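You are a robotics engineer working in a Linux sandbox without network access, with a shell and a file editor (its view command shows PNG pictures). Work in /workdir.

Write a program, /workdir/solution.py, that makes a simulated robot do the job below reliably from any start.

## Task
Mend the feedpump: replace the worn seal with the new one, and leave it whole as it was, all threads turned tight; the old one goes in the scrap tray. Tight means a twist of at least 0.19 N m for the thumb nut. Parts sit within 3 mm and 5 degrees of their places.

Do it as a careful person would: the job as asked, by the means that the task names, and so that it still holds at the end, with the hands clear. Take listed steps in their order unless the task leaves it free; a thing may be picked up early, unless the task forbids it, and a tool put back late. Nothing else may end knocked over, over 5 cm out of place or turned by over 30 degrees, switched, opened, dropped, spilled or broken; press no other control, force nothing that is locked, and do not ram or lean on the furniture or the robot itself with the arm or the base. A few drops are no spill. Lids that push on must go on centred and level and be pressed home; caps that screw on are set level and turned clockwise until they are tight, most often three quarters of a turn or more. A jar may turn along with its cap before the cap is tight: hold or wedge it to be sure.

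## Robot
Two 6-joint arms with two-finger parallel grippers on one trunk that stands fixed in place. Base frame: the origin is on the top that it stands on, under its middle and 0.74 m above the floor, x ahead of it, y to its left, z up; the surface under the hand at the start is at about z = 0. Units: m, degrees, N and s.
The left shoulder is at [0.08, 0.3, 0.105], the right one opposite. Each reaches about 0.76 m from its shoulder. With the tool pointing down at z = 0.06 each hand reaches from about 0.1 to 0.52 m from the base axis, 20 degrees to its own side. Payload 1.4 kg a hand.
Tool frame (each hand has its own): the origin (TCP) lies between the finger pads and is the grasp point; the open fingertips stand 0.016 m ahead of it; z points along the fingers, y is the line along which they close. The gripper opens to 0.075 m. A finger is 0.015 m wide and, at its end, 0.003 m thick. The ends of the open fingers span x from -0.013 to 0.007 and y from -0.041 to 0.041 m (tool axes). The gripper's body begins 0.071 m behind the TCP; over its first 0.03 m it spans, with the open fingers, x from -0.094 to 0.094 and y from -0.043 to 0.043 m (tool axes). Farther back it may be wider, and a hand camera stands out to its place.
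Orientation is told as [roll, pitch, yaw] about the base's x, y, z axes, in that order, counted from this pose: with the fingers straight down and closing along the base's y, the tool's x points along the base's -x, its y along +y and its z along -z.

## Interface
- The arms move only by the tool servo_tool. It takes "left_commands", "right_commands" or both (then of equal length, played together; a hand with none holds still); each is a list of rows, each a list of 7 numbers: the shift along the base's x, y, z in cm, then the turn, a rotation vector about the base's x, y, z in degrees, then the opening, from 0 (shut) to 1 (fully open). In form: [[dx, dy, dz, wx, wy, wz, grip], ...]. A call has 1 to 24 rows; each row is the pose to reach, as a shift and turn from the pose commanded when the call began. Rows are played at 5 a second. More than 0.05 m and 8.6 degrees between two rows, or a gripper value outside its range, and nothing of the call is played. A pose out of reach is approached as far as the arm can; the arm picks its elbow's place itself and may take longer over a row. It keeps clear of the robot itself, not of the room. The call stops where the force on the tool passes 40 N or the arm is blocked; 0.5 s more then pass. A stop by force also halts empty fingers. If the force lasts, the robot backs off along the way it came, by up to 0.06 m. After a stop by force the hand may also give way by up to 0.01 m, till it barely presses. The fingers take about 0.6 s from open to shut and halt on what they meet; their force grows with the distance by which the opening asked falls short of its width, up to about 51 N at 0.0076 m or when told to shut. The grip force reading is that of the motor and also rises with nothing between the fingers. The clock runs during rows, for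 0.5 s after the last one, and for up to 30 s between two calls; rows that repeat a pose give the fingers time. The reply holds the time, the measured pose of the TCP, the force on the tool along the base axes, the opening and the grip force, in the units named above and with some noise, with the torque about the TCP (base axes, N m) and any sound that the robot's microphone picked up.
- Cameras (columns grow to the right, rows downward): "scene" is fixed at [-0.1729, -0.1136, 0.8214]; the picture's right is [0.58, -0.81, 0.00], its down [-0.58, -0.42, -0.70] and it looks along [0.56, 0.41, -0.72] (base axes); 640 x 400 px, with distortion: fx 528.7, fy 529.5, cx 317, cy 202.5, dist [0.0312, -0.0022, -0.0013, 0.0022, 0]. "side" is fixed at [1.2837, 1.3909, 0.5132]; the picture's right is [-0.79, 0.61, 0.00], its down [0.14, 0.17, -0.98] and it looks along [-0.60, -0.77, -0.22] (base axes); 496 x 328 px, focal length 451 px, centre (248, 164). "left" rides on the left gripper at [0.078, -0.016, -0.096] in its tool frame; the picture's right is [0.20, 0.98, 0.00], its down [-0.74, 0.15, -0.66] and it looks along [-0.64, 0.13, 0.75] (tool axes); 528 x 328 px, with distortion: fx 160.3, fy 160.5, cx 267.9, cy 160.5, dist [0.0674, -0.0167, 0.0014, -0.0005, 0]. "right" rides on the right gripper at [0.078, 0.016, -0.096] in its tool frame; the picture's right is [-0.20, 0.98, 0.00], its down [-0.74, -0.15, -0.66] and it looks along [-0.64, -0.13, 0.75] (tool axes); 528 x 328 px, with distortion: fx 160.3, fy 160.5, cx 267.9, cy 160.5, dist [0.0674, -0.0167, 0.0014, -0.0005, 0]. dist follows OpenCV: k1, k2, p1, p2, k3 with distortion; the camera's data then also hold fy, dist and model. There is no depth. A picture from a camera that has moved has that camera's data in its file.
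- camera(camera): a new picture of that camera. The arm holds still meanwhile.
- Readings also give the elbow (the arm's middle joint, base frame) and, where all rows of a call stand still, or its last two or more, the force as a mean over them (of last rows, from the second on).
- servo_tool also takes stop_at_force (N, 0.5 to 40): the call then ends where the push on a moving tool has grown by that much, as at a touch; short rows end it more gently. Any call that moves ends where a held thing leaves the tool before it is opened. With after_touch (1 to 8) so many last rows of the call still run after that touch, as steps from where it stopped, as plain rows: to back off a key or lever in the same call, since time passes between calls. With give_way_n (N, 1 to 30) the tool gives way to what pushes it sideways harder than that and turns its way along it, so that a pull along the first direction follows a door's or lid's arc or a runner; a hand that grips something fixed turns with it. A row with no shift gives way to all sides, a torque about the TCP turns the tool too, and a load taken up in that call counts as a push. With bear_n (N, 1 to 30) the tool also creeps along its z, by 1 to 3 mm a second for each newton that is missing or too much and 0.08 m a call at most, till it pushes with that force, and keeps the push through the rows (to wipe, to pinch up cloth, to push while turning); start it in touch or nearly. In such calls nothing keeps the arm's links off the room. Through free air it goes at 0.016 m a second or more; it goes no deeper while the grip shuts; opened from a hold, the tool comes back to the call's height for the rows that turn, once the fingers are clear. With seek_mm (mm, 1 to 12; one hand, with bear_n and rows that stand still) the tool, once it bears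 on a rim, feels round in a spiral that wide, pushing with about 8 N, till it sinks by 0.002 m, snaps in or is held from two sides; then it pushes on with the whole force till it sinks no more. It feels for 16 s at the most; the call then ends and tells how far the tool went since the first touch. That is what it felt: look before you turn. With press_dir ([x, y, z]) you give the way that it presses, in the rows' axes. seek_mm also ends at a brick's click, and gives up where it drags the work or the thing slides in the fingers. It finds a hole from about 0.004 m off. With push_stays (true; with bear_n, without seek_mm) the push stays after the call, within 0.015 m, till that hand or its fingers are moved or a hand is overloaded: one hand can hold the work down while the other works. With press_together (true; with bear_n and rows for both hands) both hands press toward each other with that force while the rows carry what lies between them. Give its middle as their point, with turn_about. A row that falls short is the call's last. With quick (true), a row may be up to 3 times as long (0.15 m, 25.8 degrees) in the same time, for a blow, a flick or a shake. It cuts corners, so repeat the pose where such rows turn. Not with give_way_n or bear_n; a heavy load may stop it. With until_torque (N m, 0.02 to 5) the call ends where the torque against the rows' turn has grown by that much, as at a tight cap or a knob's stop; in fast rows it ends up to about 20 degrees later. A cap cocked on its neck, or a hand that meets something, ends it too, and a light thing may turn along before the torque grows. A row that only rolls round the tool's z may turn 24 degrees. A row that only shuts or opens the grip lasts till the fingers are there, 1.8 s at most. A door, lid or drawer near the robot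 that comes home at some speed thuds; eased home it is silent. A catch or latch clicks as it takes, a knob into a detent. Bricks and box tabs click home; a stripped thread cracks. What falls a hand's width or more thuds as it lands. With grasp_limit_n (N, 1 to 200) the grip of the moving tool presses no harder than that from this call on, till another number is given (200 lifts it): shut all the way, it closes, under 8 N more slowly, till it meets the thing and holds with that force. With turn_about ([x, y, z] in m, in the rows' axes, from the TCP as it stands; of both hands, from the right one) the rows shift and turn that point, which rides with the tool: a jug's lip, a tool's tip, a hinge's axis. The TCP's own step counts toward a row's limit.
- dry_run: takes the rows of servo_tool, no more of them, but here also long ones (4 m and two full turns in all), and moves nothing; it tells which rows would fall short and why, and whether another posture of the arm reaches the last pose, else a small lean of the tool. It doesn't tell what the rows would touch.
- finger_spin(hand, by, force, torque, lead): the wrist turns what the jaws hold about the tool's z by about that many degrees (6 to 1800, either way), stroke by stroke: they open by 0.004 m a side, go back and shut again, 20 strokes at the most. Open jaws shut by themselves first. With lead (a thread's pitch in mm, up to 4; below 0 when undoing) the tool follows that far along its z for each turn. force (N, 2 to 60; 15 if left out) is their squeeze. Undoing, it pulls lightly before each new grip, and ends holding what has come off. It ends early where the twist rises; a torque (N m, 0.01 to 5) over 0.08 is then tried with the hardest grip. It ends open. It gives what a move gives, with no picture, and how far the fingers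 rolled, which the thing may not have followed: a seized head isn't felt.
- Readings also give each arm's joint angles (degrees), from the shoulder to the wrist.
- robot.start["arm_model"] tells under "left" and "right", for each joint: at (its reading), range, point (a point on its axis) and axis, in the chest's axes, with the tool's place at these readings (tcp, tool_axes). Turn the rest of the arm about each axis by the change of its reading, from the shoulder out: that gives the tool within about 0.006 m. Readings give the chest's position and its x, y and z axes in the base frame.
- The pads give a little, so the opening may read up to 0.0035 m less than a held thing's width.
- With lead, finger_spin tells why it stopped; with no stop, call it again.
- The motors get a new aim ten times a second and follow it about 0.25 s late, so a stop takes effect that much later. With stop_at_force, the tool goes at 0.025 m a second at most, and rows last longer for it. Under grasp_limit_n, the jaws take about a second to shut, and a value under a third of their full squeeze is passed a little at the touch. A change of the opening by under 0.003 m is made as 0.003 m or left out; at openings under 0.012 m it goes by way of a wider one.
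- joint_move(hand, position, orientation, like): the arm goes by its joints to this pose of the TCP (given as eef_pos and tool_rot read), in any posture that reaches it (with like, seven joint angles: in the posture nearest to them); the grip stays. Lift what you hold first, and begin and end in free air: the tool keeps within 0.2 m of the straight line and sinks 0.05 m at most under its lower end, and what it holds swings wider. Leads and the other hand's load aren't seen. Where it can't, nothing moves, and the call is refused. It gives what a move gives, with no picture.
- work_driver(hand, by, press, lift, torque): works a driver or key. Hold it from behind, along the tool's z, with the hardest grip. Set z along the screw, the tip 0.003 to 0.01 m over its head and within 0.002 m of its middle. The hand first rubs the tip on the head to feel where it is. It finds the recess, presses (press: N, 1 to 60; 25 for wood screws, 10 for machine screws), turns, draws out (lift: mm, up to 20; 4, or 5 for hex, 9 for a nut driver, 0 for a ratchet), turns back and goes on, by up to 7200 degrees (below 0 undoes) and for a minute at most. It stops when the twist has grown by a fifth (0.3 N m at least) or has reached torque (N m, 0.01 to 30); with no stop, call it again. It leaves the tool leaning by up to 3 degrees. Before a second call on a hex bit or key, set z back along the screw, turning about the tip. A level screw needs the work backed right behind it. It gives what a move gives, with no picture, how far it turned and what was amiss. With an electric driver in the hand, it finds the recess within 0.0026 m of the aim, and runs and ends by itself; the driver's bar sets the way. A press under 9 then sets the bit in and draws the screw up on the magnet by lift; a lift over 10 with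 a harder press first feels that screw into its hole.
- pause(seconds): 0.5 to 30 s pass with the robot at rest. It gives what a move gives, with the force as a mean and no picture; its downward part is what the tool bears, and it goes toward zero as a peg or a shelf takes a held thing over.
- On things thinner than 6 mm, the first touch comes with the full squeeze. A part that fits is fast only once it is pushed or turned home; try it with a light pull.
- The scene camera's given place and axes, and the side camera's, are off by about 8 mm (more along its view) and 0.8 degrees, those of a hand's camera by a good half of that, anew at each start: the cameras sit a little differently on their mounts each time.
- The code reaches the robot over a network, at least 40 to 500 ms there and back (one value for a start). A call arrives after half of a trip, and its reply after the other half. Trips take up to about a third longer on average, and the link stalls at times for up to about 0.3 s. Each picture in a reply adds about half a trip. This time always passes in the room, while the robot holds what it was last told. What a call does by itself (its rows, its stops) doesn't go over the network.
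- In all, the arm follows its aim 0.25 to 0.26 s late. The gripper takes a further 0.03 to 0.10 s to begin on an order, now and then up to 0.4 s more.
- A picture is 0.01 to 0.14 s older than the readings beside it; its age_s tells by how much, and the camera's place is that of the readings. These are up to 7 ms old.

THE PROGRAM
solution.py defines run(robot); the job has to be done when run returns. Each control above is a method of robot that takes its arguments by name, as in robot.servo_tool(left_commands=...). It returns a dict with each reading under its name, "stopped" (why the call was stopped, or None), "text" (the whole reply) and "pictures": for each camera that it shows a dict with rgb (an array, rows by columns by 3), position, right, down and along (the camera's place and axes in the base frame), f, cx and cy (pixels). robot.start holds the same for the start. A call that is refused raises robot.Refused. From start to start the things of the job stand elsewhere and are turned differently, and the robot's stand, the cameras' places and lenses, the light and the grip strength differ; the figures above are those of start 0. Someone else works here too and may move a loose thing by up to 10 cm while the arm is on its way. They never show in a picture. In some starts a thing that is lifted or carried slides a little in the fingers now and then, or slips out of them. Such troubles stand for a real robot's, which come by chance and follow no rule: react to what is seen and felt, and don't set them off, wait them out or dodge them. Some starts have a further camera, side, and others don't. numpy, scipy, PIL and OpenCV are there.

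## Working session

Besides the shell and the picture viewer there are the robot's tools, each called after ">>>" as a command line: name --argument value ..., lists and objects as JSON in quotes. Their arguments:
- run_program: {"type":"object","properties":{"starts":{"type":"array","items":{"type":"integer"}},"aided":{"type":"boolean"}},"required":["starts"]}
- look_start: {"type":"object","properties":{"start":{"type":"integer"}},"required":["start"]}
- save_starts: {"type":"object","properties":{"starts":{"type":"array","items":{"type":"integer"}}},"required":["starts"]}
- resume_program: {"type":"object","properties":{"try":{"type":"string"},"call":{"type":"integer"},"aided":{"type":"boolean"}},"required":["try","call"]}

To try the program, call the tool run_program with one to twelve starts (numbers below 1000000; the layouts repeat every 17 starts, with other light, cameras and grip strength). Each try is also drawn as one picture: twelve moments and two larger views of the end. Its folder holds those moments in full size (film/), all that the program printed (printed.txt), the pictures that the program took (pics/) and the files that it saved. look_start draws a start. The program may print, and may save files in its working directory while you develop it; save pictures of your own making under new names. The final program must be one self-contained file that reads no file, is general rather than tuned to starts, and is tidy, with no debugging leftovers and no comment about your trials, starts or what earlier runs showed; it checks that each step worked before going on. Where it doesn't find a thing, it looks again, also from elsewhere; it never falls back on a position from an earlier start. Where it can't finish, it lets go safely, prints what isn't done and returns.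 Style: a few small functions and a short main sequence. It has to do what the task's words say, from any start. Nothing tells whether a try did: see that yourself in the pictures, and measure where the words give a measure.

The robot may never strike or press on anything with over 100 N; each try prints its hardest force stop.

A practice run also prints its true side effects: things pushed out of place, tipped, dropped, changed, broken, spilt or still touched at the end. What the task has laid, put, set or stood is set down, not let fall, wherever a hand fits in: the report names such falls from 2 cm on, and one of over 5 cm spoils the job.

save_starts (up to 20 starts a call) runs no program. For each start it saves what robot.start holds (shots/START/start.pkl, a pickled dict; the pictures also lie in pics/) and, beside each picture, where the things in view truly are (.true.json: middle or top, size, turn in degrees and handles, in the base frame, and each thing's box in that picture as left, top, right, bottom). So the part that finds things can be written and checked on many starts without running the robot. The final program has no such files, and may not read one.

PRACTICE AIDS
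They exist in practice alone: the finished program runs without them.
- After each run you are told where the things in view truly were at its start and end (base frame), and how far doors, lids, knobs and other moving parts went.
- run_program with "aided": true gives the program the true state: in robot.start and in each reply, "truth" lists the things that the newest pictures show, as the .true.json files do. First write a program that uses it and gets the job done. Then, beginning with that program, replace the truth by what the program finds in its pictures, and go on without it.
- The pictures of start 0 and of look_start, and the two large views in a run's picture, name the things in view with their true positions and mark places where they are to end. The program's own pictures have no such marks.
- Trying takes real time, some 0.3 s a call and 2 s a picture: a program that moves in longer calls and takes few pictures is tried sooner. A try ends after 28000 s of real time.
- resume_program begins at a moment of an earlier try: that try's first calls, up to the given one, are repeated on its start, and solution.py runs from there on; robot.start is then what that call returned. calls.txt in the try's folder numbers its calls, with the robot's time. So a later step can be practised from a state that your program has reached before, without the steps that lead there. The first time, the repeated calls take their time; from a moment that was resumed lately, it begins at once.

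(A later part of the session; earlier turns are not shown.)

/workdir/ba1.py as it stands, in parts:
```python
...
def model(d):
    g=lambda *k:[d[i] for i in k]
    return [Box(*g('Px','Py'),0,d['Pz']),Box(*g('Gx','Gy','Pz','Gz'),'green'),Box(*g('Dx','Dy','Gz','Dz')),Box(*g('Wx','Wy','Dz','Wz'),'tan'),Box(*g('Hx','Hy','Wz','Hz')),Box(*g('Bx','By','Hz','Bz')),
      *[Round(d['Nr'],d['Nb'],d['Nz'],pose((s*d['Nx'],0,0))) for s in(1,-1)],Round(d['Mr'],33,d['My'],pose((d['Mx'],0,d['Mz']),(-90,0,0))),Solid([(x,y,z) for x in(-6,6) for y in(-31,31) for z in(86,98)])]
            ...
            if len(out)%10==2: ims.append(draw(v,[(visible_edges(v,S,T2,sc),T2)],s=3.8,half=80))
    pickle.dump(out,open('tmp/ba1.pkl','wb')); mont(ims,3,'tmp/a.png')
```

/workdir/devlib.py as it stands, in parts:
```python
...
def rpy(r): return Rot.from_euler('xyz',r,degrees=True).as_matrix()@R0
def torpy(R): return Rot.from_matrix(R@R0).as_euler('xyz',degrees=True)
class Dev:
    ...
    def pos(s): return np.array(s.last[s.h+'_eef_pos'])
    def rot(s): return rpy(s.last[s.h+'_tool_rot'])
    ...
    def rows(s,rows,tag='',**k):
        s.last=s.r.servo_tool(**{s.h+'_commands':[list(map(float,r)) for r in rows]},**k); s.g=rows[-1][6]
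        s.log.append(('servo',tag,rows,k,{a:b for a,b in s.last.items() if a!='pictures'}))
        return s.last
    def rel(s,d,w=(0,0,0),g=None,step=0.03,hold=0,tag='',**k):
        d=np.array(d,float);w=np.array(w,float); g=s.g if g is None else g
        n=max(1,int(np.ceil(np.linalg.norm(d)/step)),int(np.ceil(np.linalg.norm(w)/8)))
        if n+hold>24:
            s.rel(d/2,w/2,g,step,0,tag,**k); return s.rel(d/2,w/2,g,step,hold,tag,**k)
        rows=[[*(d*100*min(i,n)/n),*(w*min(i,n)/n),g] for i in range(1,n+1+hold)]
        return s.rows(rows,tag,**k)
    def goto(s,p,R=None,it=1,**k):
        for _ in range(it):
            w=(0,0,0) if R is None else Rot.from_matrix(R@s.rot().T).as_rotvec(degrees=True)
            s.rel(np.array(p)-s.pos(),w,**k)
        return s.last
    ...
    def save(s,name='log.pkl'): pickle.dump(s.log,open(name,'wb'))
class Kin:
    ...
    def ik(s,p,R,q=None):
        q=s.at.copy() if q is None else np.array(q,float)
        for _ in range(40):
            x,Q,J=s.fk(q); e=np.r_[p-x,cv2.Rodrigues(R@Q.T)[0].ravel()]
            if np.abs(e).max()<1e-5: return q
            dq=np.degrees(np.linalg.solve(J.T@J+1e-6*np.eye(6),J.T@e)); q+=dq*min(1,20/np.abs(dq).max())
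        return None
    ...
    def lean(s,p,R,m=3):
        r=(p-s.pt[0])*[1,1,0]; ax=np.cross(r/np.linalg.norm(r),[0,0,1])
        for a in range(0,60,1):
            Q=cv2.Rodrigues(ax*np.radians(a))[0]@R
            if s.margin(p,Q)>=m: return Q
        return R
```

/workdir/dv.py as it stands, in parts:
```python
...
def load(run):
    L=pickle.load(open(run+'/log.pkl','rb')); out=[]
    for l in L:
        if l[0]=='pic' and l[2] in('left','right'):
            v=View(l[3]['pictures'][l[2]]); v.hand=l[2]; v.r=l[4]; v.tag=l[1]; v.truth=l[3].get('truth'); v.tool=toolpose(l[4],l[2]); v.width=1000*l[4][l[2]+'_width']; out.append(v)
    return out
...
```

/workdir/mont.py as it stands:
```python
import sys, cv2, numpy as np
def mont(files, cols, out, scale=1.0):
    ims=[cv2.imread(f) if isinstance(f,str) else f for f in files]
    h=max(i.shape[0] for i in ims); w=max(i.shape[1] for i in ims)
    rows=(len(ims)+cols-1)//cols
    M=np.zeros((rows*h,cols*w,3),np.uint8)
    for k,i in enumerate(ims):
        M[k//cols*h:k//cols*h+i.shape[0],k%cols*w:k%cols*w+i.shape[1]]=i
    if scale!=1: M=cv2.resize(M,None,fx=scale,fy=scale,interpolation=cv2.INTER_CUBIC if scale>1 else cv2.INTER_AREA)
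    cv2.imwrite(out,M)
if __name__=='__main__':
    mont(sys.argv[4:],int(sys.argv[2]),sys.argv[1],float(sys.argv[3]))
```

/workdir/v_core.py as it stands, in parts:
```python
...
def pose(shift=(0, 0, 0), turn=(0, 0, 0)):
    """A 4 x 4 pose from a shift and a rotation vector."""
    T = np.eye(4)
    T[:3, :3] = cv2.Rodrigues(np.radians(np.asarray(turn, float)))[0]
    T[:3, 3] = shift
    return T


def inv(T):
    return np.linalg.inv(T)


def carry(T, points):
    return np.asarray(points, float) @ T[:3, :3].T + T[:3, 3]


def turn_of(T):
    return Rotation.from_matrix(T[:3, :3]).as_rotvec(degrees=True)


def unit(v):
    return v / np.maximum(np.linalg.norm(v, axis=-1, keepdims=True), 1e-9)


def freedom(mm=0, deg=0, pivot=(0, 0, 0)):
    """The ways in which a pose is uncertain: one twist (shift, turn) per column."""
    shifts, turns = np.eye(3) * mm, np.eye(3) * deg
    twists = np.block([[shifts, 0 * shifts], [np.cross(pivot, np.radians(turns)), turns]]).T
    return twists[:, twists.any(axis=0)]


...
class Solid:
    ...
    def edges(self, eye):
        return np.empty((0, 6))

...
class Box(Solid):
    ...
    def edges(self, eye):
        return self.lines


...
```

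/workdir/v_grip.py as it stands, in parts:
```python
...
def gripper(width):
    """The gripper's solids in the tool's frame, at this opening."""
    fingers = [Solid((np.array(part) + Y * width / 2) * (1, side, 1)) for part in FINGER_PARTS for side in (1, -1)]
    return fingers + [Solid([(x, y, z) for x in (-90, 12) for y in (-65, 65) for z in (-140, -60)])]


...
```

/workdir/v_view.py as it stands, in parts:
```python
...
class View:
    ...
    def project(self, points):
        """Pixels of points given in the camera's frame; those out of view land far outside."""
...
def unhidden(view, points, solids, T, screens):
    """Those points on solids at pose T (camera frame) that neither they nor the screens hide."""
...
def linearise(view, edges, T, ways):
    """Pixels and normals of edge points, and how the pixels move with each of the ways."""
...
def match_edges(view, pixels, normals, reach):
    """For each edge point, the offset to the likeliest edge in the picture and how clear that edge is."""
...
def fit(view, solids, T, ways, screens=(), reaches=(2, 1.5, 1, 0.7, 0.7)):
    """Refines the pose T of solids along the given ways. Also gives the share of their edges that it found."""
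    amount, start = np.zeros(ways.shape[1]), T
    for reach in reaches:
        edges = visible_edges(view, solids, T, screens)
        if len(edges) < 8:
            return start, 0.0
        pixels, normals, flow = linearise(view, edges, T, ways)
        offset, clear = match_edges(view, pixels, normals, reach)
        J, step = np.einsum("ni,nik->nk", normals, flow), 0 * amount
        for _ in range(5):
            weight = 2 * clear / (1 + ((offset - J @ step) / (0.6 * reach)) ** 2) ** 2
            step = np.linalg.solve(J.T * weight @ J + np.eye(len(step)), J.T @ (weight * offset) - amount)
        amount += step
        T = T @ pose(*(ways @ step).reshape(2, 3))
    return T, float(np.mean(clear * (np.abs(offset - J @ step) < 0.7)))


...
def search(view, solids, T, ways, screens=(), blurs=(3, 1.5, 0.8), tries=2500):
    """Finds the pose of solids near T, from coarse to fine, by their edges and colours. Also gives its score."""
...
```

View /workdir/tmp/a.png

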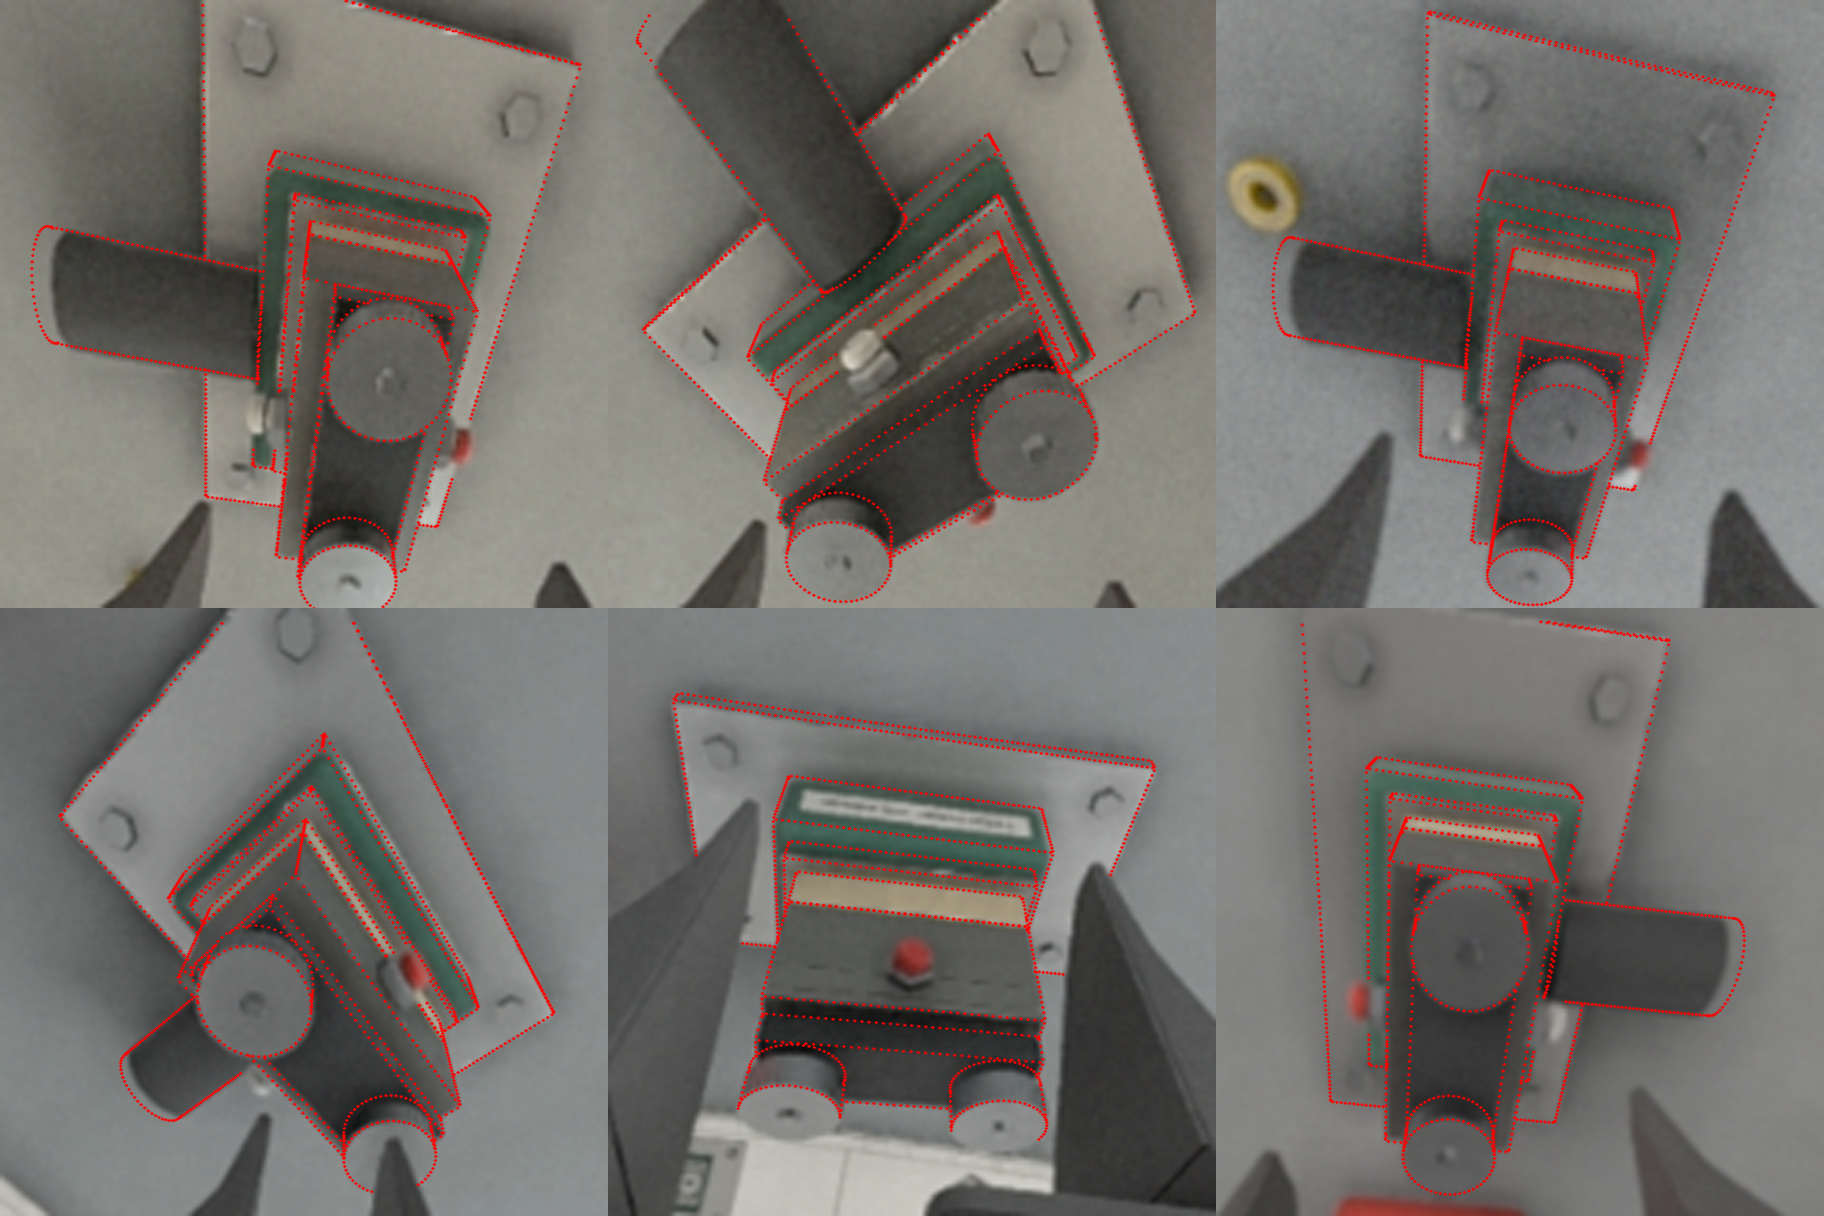

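```bash
cd /workdir; cat > ba2.py <<'EOF'
from dv import *
from ba1 import model,d0
D=pickle.load(open('tmp/ba1.pkl','rb'))
d=dict(d0,My=94,Pz=5.5); d={k:v+0.013 for k,v in d.items()}; keys=[k for k in d if k not in('Dz','Hz','Nx')]; dinit=dict(d)
Ts=[x[4] for x in D]
def alledges(S,eye): return np.vstack([s.edges(eye) for s in S])
for it,reach in enumerate([1.5,1.5,1,1,1,.7,.7,.7,.7]):
    S=model(d); Sp=[model({**d,k:d[k]+1e-4}) for k in keys]
    H=np.eye(len(keys))/4.; b=-np.array([d[k]-dinit[k] for k in keys])/4.; qs=[]
    for i,(run,v,M,P,_) in enumerate(D):
        sc=[(gripper(v.width),inv(M))]; W=freedom(5,3,inv(Ts[i])[:3,3])
        if it==3:
            c=[fit(v,S,search(v,S,Ts[i]@pose(*(W@np.random.randn(6)*0.4).reshape(2,3)),W,sc)[0],W,sc) for _ in range(3)]+[fit(v,S,Ts[i],W,sc)]; Ts[i]=max(c,key=lambda x:x[1])[0]; v.cache={}
        T,q=fit(v,S,Ts[i],W,sc,(reach,reach)); Ts[i]=T; eye=inv(T)[:3,3]; qs.append(q)
        e=alledges(S,eye); e=unhidden(v,np.c_[e,np.arange(len(e))],S,T,sc); idx=e[:,6].astype(int); e=e[:,:6]
        px,nr,fl=linearise(v,e,T,W); off,cl=match_edges(v,px,nr,reach); w=2*cl/(1+(off/(.6*reach))**2)**2
        Jp=np.einsum('ni,nik->nk',nr,fl); Jd=np.array([((v.project(carry(T,alledges(s,eye)[idx,:3]))-px)*nr).sum(1)/1e-4 for s in Sp]).T
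        A=np.linalg.inv(Jp.T*w@Jp+np.eye(6)); B=Jd.T*w@Jp
        H+=Jd.T*w@Jd-B@A@B.T; b+=Jd.T@(w*off)-B@A@(Jp.T@(w*off))
    for k,x in zip(keys,np.linalg.solve(H,b)): d[k]+=1.5*x
print({k:round(float(v),1) for k,v in d.items()},np.mean(qs))
for (run,v,M,P,_),T,q in zip(D,Ts,qs):
    E=P@inv(T)@inv(M); print(run[9:],'%.2f'%q,E[:3,3]-v.tool[:3,3],turn_of(E@inv(v.tool)),turn_of(inv(v.tool)@E),v.tag)
pickle.dump([(*x[:4],T) for x,T in zip(D,Ts)],open('tmp/ba2.pkl','wb'))
EOF
python3 ba2.py
```

```text
{'Px': 84.3, 'Py': 54.3, 'Pz': 8.3, 'Gx': 47.3, 'Gy': 32.8, 'Gz': 40.1, 'Dx': 43.9, 'Dy': 26.0, 'Dz': 46.0, 'Wx': 38.8, 'Wy': 19.9, 'Wz': 62.6, 'Hx': 38.8, 'Hy': 19.7, 'Hz': 102.0, 'Bx': 38.8, 'By': 12.9, 'Bz': 110.6, 'Nx': 28.0, 'Nr': 13.2, 'Nz': 123.8, 'Nb': 114.8, 'Mr': 16.9, 'Mz': 28.1, 'My': 92.8, 'Mx': 0.1} 0.6328450024623891
9 0.72 [-0.62  4.11 -4.3 ] [ 2.54  2.41 -0.29] [-3.48 -0.05  0.49] (45, 0, 0.2)
9 0.73 [-0.45  3.95 -1.38] [ 2.47  2.34 -0.48] [-3.4  -0.09  0.47] (45, 0, 0.16)
9 0.76 [ 0.    1.01 -1.24] [ 2.02  2.54 -1.  ] [-3.23  0.36  1.  ] (45, -0.04, 0.16)
9 0.74 [ 0.79  5.57 -0.23] [ 2.55  1.96 -0.48] [-2.54  1.97  0.46] (0, 0, 0.16)
9 0.71 [ 0.53  8.27 -1.35] [ 2.73  1.91 -0.24] [-0.51  3.25  0.56] (-45, 0, 0.2)
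9 0.73 [2.09 6.22 1.2 ] [ 2.69  1.72 -0.81] [-0.68  3.12  0.81] (-45, 0.0, 0.16)
9 0.69 [1.17 6.11 0.33] [ 2.41  1.85 -0.92] [-0.39  3.01  0.91] (-45, 0.04, 0.16)
9 0.70 [0.93 6.02 0.13] [ 2.21  1.9  -0.91] [-0.23  2.91  0.9 ] (-45, 0.06, 0.12)
9 0.69 [1.63 7.13 0.54] [ 2.23  1.64 -0.58] [-0.41  2.74  0.58] (-45, 0.04, 0.16)
9 0.71 [3.32 8.33 0.3 ] [ 2.39  1.88 -0.58] [1.89 2.39 0.58] (-90, 0, 0.16)
9 0.74 [ 0.17  4.22 -0.33] [ 2.64  1.95 -0.95] [-2.65  1.95  0.92] (0, 0, 0.16)
9 0.69 [-0.49  2.07 -3.78] [ 2.76  2.63 -1.06] [-2.6  -2.78  1.06] (90, 0, 0.16)
0 0.64 [-2.14 -0.42  6.09] [ 1.5  -3.91 -1.27] [-3.55 -1.9   1.7 ] (-45.0, 0, 0.2)
0 0.58 [-1.6  -0.59  3.97] [ 1.29 -3.83 -1.46] [-3.53 -1.87  1.58] (-45.0, 0, 0.16)
0 0.61 [-1.06 -1.22  2.86] [ 1.17 -3.84 -2.11] [-3.57 -1.88  2.08] (-45.0, 0.03, 0.155)
0 0.59 [-3.01 -0.43  2.15] [ 1.56 -3.78 -1.91] [-1.52 -3.74  2.  ] (0.0, 0, 0.16)
0 0.58 [-3.32 -0.98  3.17] [ 2.15 -3.05 -1.76] [ 0.84 -3.44  2.12] (45.0, 0, 0.2)
0 0.58 [-3.07 -0.37  2.01] [ 1.85 -3.4  -1.8 ] [ 1.19 -3.62  1.93] (45.0, 0, 0.155)
0 0.61 [-3.17 -0.8   1.48] [ 1.93 -3.13 -1.94] [ 0.93 -3.53  1.99] (45.0, -0.028, 0.155)
0 0.61 [-2.72 -0.23  1.42] [ 1.64 -3.31 -1.68] [ 1.15 -3.51  1.69] (45.0, 0.028, 0.155)
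0 0.61 [-2.67 -1.29  1.4 ] [ 1.67 -3.32 -1.86] [ 1.15 -3.53  1.87] (45.0, 0.02, 0.155)
0 0.60 [-2.56 -0.61  1.57] [ 1.68 -3.27 -1.53] [ 1.16 -3.49  1.54] (45.0, 0.028, 0.155)
0 0.56 [-2.63  1.08  2.27] [ 1.61 -3.69 -1.59] [-1.45 -3.7   1.69] (0.0, 0.0, 0.155)
0 0.38 [ 5.31 -3.54  3.07] [ 3.49 -0.26 -2.09] [-2.56  2.24  2.26] (-45.0, 0.0, 0.155)
0 0.62 [-1.24  0.34  3.01] [ 1.48 -3.94 -2.03] [-3.86 -1.71  1.99] (-45.0, 0.07, 0.155)
0 0.68 [-0.8   0.65  2.77] [ 1.51 -3.8  -2.14] [-3.79 -1.58  2.11] (-45.0, 0.07, 0.11)
0 0.46 [-0.84  1.25  3.67] [ 1.73 -3.61 -1.83] [-3.76 -1.35  1.86] (-45.0, 0.09, 0.06)
0 0.54 [0.01 0.44 6.83] [ 3.7  -1.99 -2.  ] [-4.04  1.23  1.96] (-45.0, 0.09, 0.155)
1 0.70 [-0.11 -0.06  2.26] [ 0.68 -1.62 -2.34] [-1.23 -0.83  2.52] (-45.0, 0, 0.2)
1 0.68 [ 0.48 -0.18  2.14] [ 0.3  -1.51 -2.57] [-1.26 -0.87  2.58] (-45.0, 0, 0.16)
1 0.66 [ 0.18 -1.14  1.69] [ 0.21 -1.6  -2.92] [-1.35 -0.95  2.9 ] (-45.0, 0.03, 0.155)
1 0.68 [-1.7  -0.92  1.42] [ 0.66 -1.57 -2.95] [-0.61 -1.57  2.96] (0.0, 0, 0.16)
1 0.69 [-3.36 -1.42  0.75] [ 1.22 -1.52 -2.83] [ 0.37 -1.6   3.02] (45.0, 0, 0.2)
1 0.73 [-2.33 -0.37  0.99] [ 0.87 -1.32 -2.55] [ 0.32 -1.52  2.56] (45.0, 0, 0.155)
1 0.74 [-2.86 -1.75  1.36] [ 0.76 -1.3  -2.9 ] [ 0.35 -1.48  2.89] (45.0, -0.028, 0.155)
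1 0.70 [-2.28 -0.79  0.86] [ 0.75 -1.29 -2.42] [ 0.36 -1.47  2.41] (45.0, 0.028, 0.155)
1 0.70 [-2.65 -1.73  0.75] [ 0.8  -1.28 -2.64] [ 0.34 -1.48  2.64] (45.0, 0.02, 0.155)
1 0.69 [-2.08 -0.6   0.76] [ 0.83 -1.38 -2.5 ] [ 0.41 -1.56  2.5 ] (45.0, 0.028, 0.155)
1 0.66 [-1.06  0.35  1.29] [ 0.79 -1.72 -2.48] [-0.74 -1.71  2.5 ] (0.0, 0.0, 0.155)
1 0.67 [ 0.98 -0.14  1.92] [ 0.29 -1.61 -2.57] [-1.33 -0.94  2.58] (-45.0, 0.0, 0.155)
1 0.67 [ 0.43 -0.63  1.37] [ 0.09 -1.61 -2.97] [-1.26 -1.04  2.95] (-45.0, 0.07, 0.155)
1 0.68 [ 0.6  -0.61  1.18] [ 0.07 -1.73 -2.92] [-1.29 -1.16  2.91] (-45.0, 0.07, 0.11)
1 0.52 [ 1.62 -0.34  2.32] [ 0.25 -1.52 -3.26] [-1.1  -0.98  3.29] (-45.0, 0.09, 0.06)
1 0.71 [ 1.08 -0.07  1.22] [-0.04 -1.8  -2.9 ] [-1.32 -1.28  2.88] (-45.0, 0.09, 0.155)
15 0.56 [-2.92  0.85 -0.41] [-0.55 -0.98  2.27] [ 0.33 -0.7  -2.41] (0.0, 0, 0.2)
15 0.57 [-2.32  0.7  -0.07] [-0.18 -0.77  2.26] [ 0.13 -0.73 -2.27] (0.0, 0, 0.16)
15 0.58 [-1.99  0.49 -0.9 ] [-0.16 -0.72  2.24] [ 0.19 -0.77 -2.23] (0.0, 0.03, 0.155)
15 0.58 [-3.94  3.03  0.17] [-0.47 -0.58  2.43] [-0.08 -0.74 -2.43] (-45.0, 0, 0.16)
15 0.61 [-2.43  3.05 -0.56] [-0.28 -0.66  2.16] [-0.53 -0.51 -2.15] (-90.0, 0, 0.2)
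15 0.57 [-2.84  3.03 -0.37] [-0.32 -0.57  2.13] [-0.46 -0.45 -2.13] (-90.0, 0, 0.155)
15 0.56 [-3.8   3.6  -0.36] [-0.34 -0.69  2.45] [-0.59 -0.52 -2.44] (-90.0, -0.028, 0.155)
15 0.54 [-3.63  3.76 -0.28] [-0.38 -0.68  2.39] [-0.57 -0.55 -2.39] (-90.0, 0.028, 0.155)
15 0.57 [-3.74  3.75 -0.41] [-0.38 -0.74  2.46] [-0.63 -0.56 -2.45] (-90.0, 0.02, 0.155)
15 0.54 [-3.69  3.66 -0.16] [-0.37 -0.57  2.36] [-0.46 -0.5  -2.36] (-90.0, 0.028, 0.155)
15 0.60 [-3.73  2.49  0.46] [-0.6  -0.71  2.4 ] [-0.09 -0.9  -2.41] (-45.0, 0.0, 0.155)
15 0.56 [-1.66  0.83 -0.43] [-0.1  -0.85  2.16] [ 0.12 -0.86 -2.16] (0.0, 0.0, 0.155)
15 0.62 [-2.27  0.85 -1.69] [-0.14 -0.97  2.26] [ 0.17 -0.97 -2.25] (0.0, 0.07, 0.155)
15 0.63 [-2.2  -0.24 -1.53] [-0.16 -0.87  2.23] [ 0.17 -0.88 -2.23] (0.0, 0.07, 0.11)
15 0.44 [-1.16 -0.94 -1.65] [-0.16 -0.99  2.25] [ 0.15 -1.   -2.25] (0.0, 0.09, 0.06)
15 0.68 [-2.05  0.85 -2.13] [-0.15 -1.15  2.3 ] [ 0.14 -1.14 -2.31] (0.0, 0.09, 0.155)
```

```bash
cd /workdir
cat > exp.py <<'EOF'
def run(robot):
    d=Dev(robot); d.log.append(('start','',d.h,{k:v for k,v in robot.start.items() if k!='pictures'},{}))
    p=d.pos()+[0,0,0.04]; d.goto(p,d.k.lean(p,d.rot())); d.goto([0.33,0.30,0.15],rpy([0,0,0])); d.goto([0.33,0.32,0.13],rpy([0,0,0]))
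    for ax in range(3):
        e=np.eye(3)[ax]
        for s,n in((1,8),(-1,12),(1,8)):
            for i in range(n): d.rel(e*0.001*s,tag='step%d'%ax)
    for ax in range(3):
        e=np.eye(3)[ax]
        for s,n in((1,5),(-1,8),(1,5)):
            for i in range(n): d.rel([0,0,0],e*0.4*s,tag='rot%d'%ax)
    for i in range(3): d.rel([0,0,0],hold=8,tag='wait')
    rng=np.random.default_rng(1)
    for i in range(30):
        v=rng.normal(size=6)*[.006,.006,.006,1,1,1]
        d.rel(v[:3],v[3:],tag='rand'); d.rel(-v[:3],-v[3:],tag='rand')
    for i in range(10):
        v=rng.normal(size=6)*[.006,.006,.006,1,1,1]
        d.rel(v[:3],v[3:],tag='rand')
        a=np.array([.5,.5,.5,1,1,1])
        d.rows([[*(-v*[100,100,100,1,1,1]+a*(1-k/12)*(-1)**k),1] for k in range(13)],tag='dith')
    d.save()
EOF
cat devlib.py exp.py > solution.py
```

```text
(no output)
```

>>> run_program --starts '[9]' --aided true

```text
start 9: the program ran to its end; ended at 247 s after 224 calls; force stops 0; side effects: none; picture: runs/005_start9/film.png
truly, at the start (base frame, m): wash block middle [0.322, 0.202, 0.054], turned -135.0 degrees; new seal middle [0.485, 0.246, 0.005], turned -46.0 degrees; pump head middle [0.322, 0.202, 0.082], turned -135.0 degrees; clamp bar middle [0.322, 0.202, 0.107], turned -135.0 degrees; thumb nut middle [0.342, 0.221, 0.117], turned -135.0 degrees; thumb nut middle [0.302, 0.182, 0.117], turned -135.0 degrees; pmp scrap top [0.18, 0.06, 0.004], turned -135.0 degrees; scrap tray middle [0.18, 0.06, 0.013], turned -135.0 degrees; leaflet middle [0.552, -0.043, 0.133], turned -145.0 degrees
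truly, at the end (base frame, m): wash block middle [0.322, 0.202, 0.054], turned -135.0 degrees; new seal middle [0.485, 0.246, 0.005], turned -46.0 degrees; pump head middle [0.322, 0.202, 0.082], turned -135.0 degrees; clamp bar middle [0.322, 0.202, 0.107], turned -135.0 degrees; thumb nut middle [0.342, 0.221, 0.117], turned -135.0 degrees; thumb nut middle [0.302, 0.182, 0.117], turned -135.0 degrees; pmp scrap top [0.18, 0.06, 0.004], turned -135.0 degrees; scrap tray middle [0.18, 0.06, 0.013], turned -135.0 degrees; leaflet middle [0.552, -0.043, 0.133], turned -145.0 degrees
```

```bash
cd /workdir; python3 -c "import matplotlib; print(matplotlib.__version__)"; cat > an1.py <<'EOF'
from devlib import *
import matplotlib; matplotlib.use('Agg'); import matplotlib.pyplot as plt
L=pickle.load(open('runs/005_start9/log.pkl','rb')); st=L[0][3]; k=Kin(st,'left')
p=np.array(st['left_eef_pos']); R=rpy(st['left_tool_rot']); A=[]
for l in L[1:]:
    r=np.array(l[2][-1]); p=p+r[:3]/100; R=Rot.from_rotvec(r[3:6],degrees=True).as_matrix()@R
    m=l[4]; pm=np.array(m['left_eef_pos']); Rm=rpy(m['left_tool_rot'])
    A.append(np.r_[p*1000,torpy(R),pm*1000,torpy(Rm),k.ik(p,R),k.ik(pm,Rm),m['left_contact_force']])
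A=np.array(A)[2:]
f,ax=plt.subplots(6,2,figsize=(18,12))
for i in range(6):
    ax[i,0].plot(A[:,i],'.-'); ax[i,0].plot(A[:,6+i],'.-'); ax[i,1].plot(A[:,12+i]-A[:,18+i],'.-'); ax[i,1].grid(); ax[i,0].grid()
plt.tight_layout(); plt.savefig('tmp/a.png',dpi=95)
EOF
python3 an1.py
```

```text
Traceback (most recent call last):
  File "<string>", line 1, in <module>
    import matplotlib; print(matplotlib.__version__)
    ^^^^^^^^^^^^^^^^^
ModuleNotFoundError: No module named 'matplotlib'
Traceback (most recent call last):
  File "/workdir/an1.py", line 2, in <module>
    import matplotlib; matplotlib.use('Agg'); import matplotlib.pyplot as plt
    ^^^^^^^^^^^^^^^^^
ModuleNotFoundError: No module named 'matplotlib'
```

View /workdir/tmp/a.png

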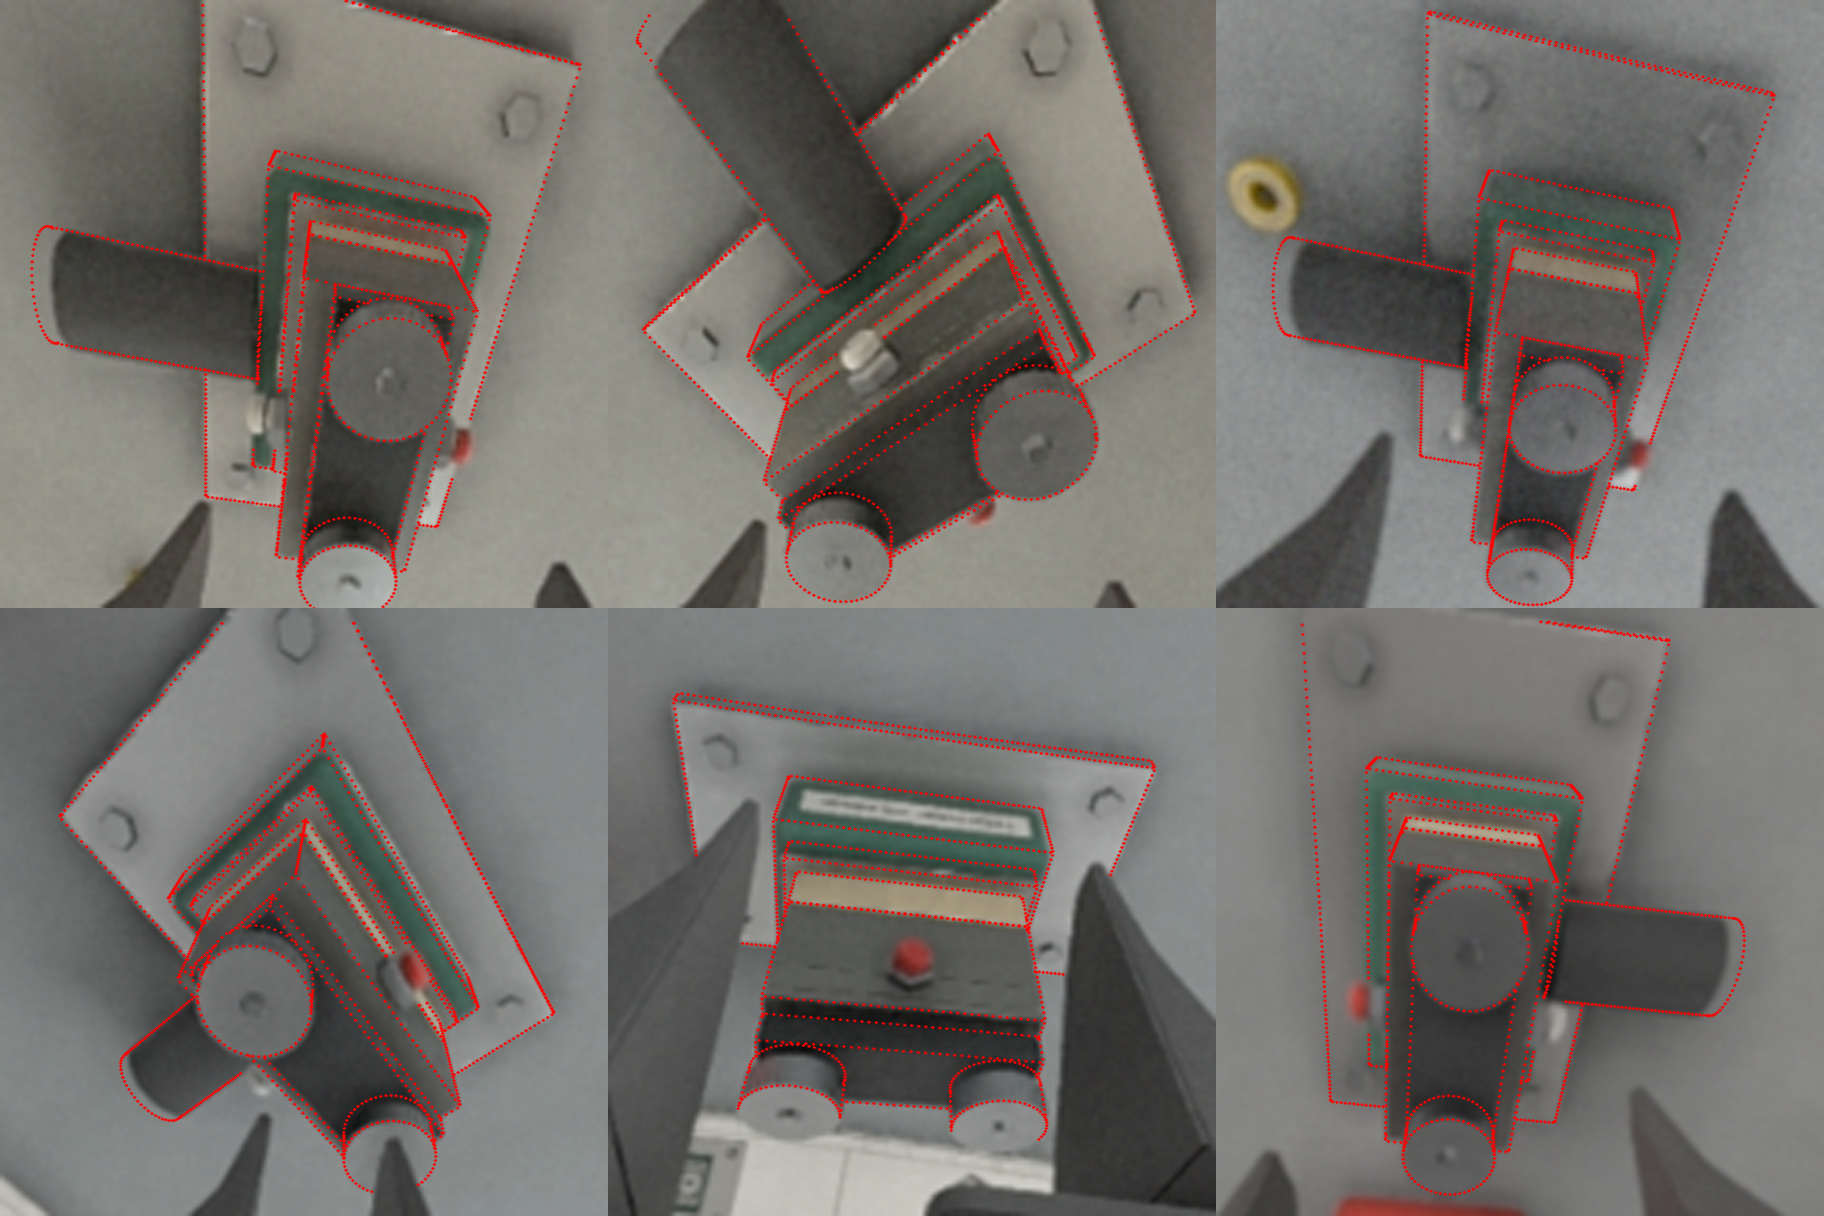

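```bash
cd /workdir; cat >> mont.py <<'EOF'
def plot(series,w=800,h=170,title=''):
    im=np.full((h,w,3),255,np.uint8); lo=min(np.min(s) for s in series); hi=max(np.max(s) for s in series)+1e-9
    for s,c in zip(series,[(200,0,0),(0,0,220),(0,150,0),(150,0,150)]):
        p=np.c_[np.linspace(40,w-5,len(s)),h-8-(np.array(s)-lo)/(hi-lo)*(h-16)].astype(np.int32)
        cv2.polylines(im,[p],False,c,1,cv2.LINE_AA)
        for q in p: cv2.circle(im,tuple(map(int,q)),1,c,-1)
    cv2.putText(im,'%.1f %s'%(hi,title),(0,14),0,.45,(0,0,0)); cv2.putText(im,'%.1f'%lo,(0,h-4),0,.45,(0,0,0)); im[-1]=0
    return im
EOF
python3 - <<'EOF'
s=open('an1.py').read().replace("import matplotlib; matplotlib.use('Agg'); import matplotlib.pyplot as plt","from mont import *")
s=s[:s.index('f,ax=')]+"""
ims=[]
for i in range(6): ims+=[plot([A[:,i],A[:,6+i]],title='xyzrpy'[i]),plot([A[:,12+i]-A[:,18+i]],title='lag q%d'%i)]
mont(ims,2,'tmp/a.png')
"""
open('an1.py','w').write(s)
EOF
python3 an1.py
```

```text
(no output)
```

View /workdir/tmp/a.png

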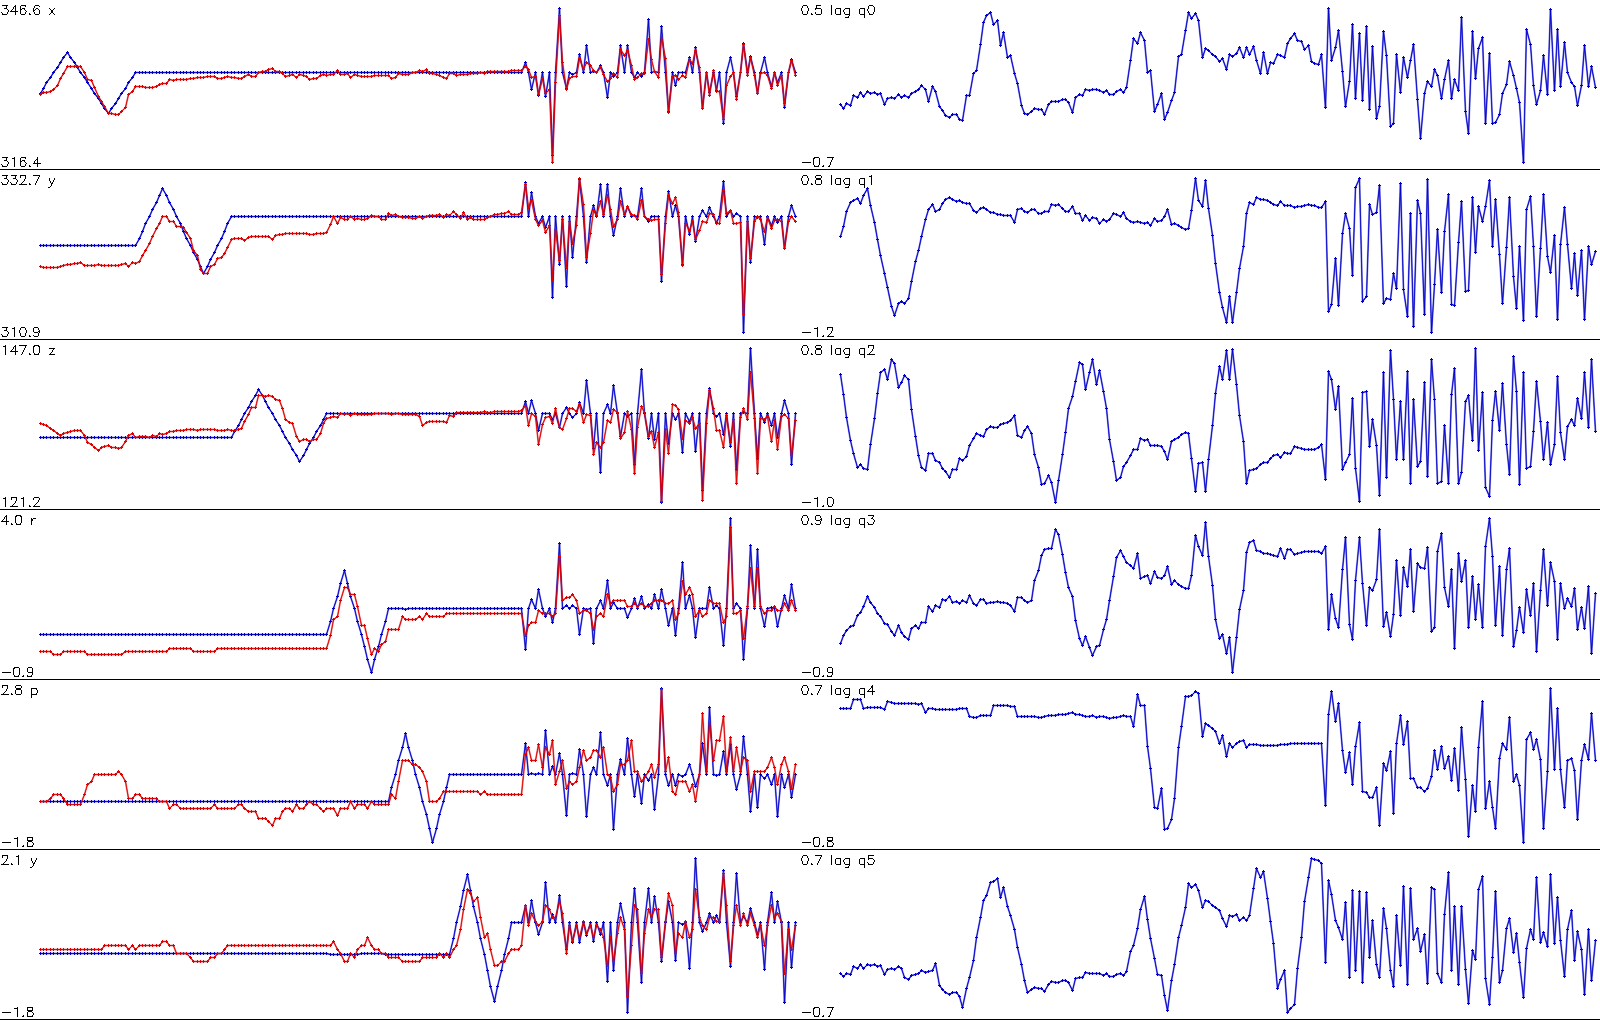

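```bash
cd /workdir; cat > m_kin.py <<'EOF'


# ---------------------------------------------------------------- the arm

DOWN = np.diag([-1.0, 1.0, -1.0, 1.0])
JOINTS = [0, 1, 3, 4, 5, 6]
FRICTION_LAG = np.array([0.35, 0.7, 0.6, 0.45, 0.45, 0.4])


class Chain:
    """The kinematics of one arm, in the base frame."""

    def __init__(self, start, hand):
        model, chest = start["arm_model"][hand], np.array(start["chest position"])
        self.at, self.range = np.array(model["at"])[JOINTS], np.array(model["range"])[JOINTS]
        self.points, self.axes = 1000 * (np.array(model["point"])[JOINTS] + chest), unit(np.array(model["axis"])[JOINTS])
        self.tool = pose(1000 * (model["tcp"] + chest))
        self.tool[:3, :3] = Rotation.from_matrix(np.array(model["tool_axes"]).T).as_matrix()
        self.shoulder = self.points[0] * (1, 1, 0)

    def forward(self, angles):
        """The tool's pose, and its shift and turn for a degree of each joint."""
        T, points, axes = np.eye(4), [], []
        for point, axis, angle in zip(self.points, self.axes, angles - self.at):
            points.append(carry(T, point))
            axes.append(T[:3, :3] @ axis)
            T = T @ pose(point, axis * angle) @ pose(-point)
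        T = T @ self.tool
        return T, np.c_[np.cross(np.radians(axes), T[:3, 3] - points), axes].T

    def solve(self, goal):
        """The joint angles for a tool pose, or None."""
        angles = np.array([0, 20, 80, 80, 90, 0.0])
        for _ in range(40):
            T, J = self.forward(angles)
            miss = difference(goal, T)
            if np.abs(miss).max() < 0.002:
                return angles
            step = np.linalg.solve(J.T @ J + 1e-4 * np.eye(6), J.T @ miss)
            angles += step * min(1, 30 / np.abs(step).max())
        return None


def difference(A, B):
    """The shift and turn, in base axes, that take pose B to pose A."""
    return np.r_[A[:3, 3] - B[:3, 3], turn_of(A @ inv(B))]


def moved(T, shift=(0, 0, 0), turn=(0, 0, 0)):
    """Pose T shifted, and turned about its own origin, in base axes."""
    return pose(T[:3, 3] + shift, turn) @ pose(-T[:3, 3]) @ T


def tool_pose(reply, hand):
    turn = Rotation.from_euler("xyz", reply[hand + "_tool_rot"], degrees=True).as_rotvec(degrees=True)
    return pose(1000 * np.array(reply[hand + "_eef_pos"]), turn) @ DOWN
EOF
cat > exp.py <<'EOF'
def run(robot):
    d=Dev(robot); ch=Chain(robot.start,'left')
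    p=d.pos()+[0,0,0.04]; d.goto(p,d.k.lean(p,d.rot())); d.goto([0.33,0.30,0.15],rpy([0,0,0])); d.goto([0.33,0.32,0.13],rpy([0,0,0]))
    rng=np.random.default_rng(2); lag=np.zeros(6); out=[]
    for mode in (0,1,2):
      rng=np.random.default_rng(2)
      for i in range(8):
        goal=moved(pose((350,320,110))@DOWN,rng.normal(size=3)*10,rng.normal(size=3)*2); qg=ch.solve(goal); E=[]
        for k in range(7):
            T=tool_pose(d.last,'left'); q=ch.solve(T); e=qg-q
            if mode==0: dq=e
            else:
                want=np.sign(e)*FRICTION_LAG*(0.7 if mode==1 else 1.0)
                dq=np.where(np.abs(e)>0.04,e+np.sign(e)*np.maximum(0,np.sign(e)*(want-lag)),0)
            x=difference(ch.forward(q+dq)[0],ch.forward(q)[0])
            d.rel(x[:3]/1000,x[3:],step=0.02)
            T=tool_pose(d.last,'left'); lag=np.clip(lag+dq-(ch.solve(T)-q),-FRICTION_LAG,FRICTION_LAG)
            E.append(difference(goal,T))
        d.rel([0,0,0],hold=3); E.append(difference(goal,tool_pose(d.last,'left')))
        out.append(E)
    out=np.array(out).reshape(3,8,8,6)
    print(np.sqrt((out[...,:3]**2).sum(-1).mean(1)).round(2)); print(np.sqrt((out[...,3:]**2).sum(-1).mean(1)).round(2))
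EOF
cat devlib.py v_core.py m_kin.py exp.py > solution.py
```

```text
(no output)
```

>>> run_program --starts '[1]' --aided true

```text
start 1: the program ran to its end; ended at 180 s after 195 calls; force stops 0; side effects: none; picture: runs/006_start1/film.png
truly, at the start (base frame, m): wash block middle [0.322, 0.202, 0.054], turned -135.0 degrees; new seal middle [0.398, 0.379, 0.005], turned -47.0 degrees; pump head middle [0.322, 0.202, 0.082], turned -135.0 degrees; clamp bar middle [0.322, 0.202, 0.107], turned -135.0 degrees; thumb nut middle [0.342, 0.221, 0.117], turned -135.0 degrees; thumb nut middle [0.302, 0.182, 0.117], turned -135.0 degrees; pmp scrap top [0.18, 0.06, 0.004], turned -135.0 degrees; scrap tray middle [0.18, 0.06, 0.013], turned -135.0 degrees; leaflet middle [0.526, -0.042, 0.133], turned -144.0 degrees
truly, at the end (base frame, m): wash block middle [0.322, 0.202, 0.054], turned -135.0 degrees; new seal middle [0.398, 0.379, 0.005], turned -47.0 degrees; pump head middle [0.322, 0.202, 0.082], turned -135.0 degrees; clamp bar middle [0.322, 0.202, 0.107], turned -135.0 degrees; thumb nut middle [0.342, 0.221, 0.117], turned -135.0 degrees; thumb nut middle [0.302, 0.182, 0.117], turned -135.0 degrees; pmp scrap top [0.18, 0.06, 0.004], turned -135.0 degrees; scrap tray middle [0.18, 0.06, 0.013], turned -135.0 degrees; leaflet middle [0.526, -0.042, 0.133], turned -144.0 degrees
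[[3.14 2.29 1.83 1.27 0.81 0.96 1.77 1.77]
 [1.83 1.47 1.34 1.1  1.25 1.2  1.12 1.15]
 [1.55 1.35 1.66 1.78 1.58 1.83 1.94 1.91]]
[[0.99 0.53 0.37 0.28 0.25 0.3  0.44 0.45]
 [0.69 0.28 0.33 0.33 0.28 0.33 0.25 0.25]
 [0.44 0.25 0.41 0.39 0.26 0.36 0.37 0.34]]
```

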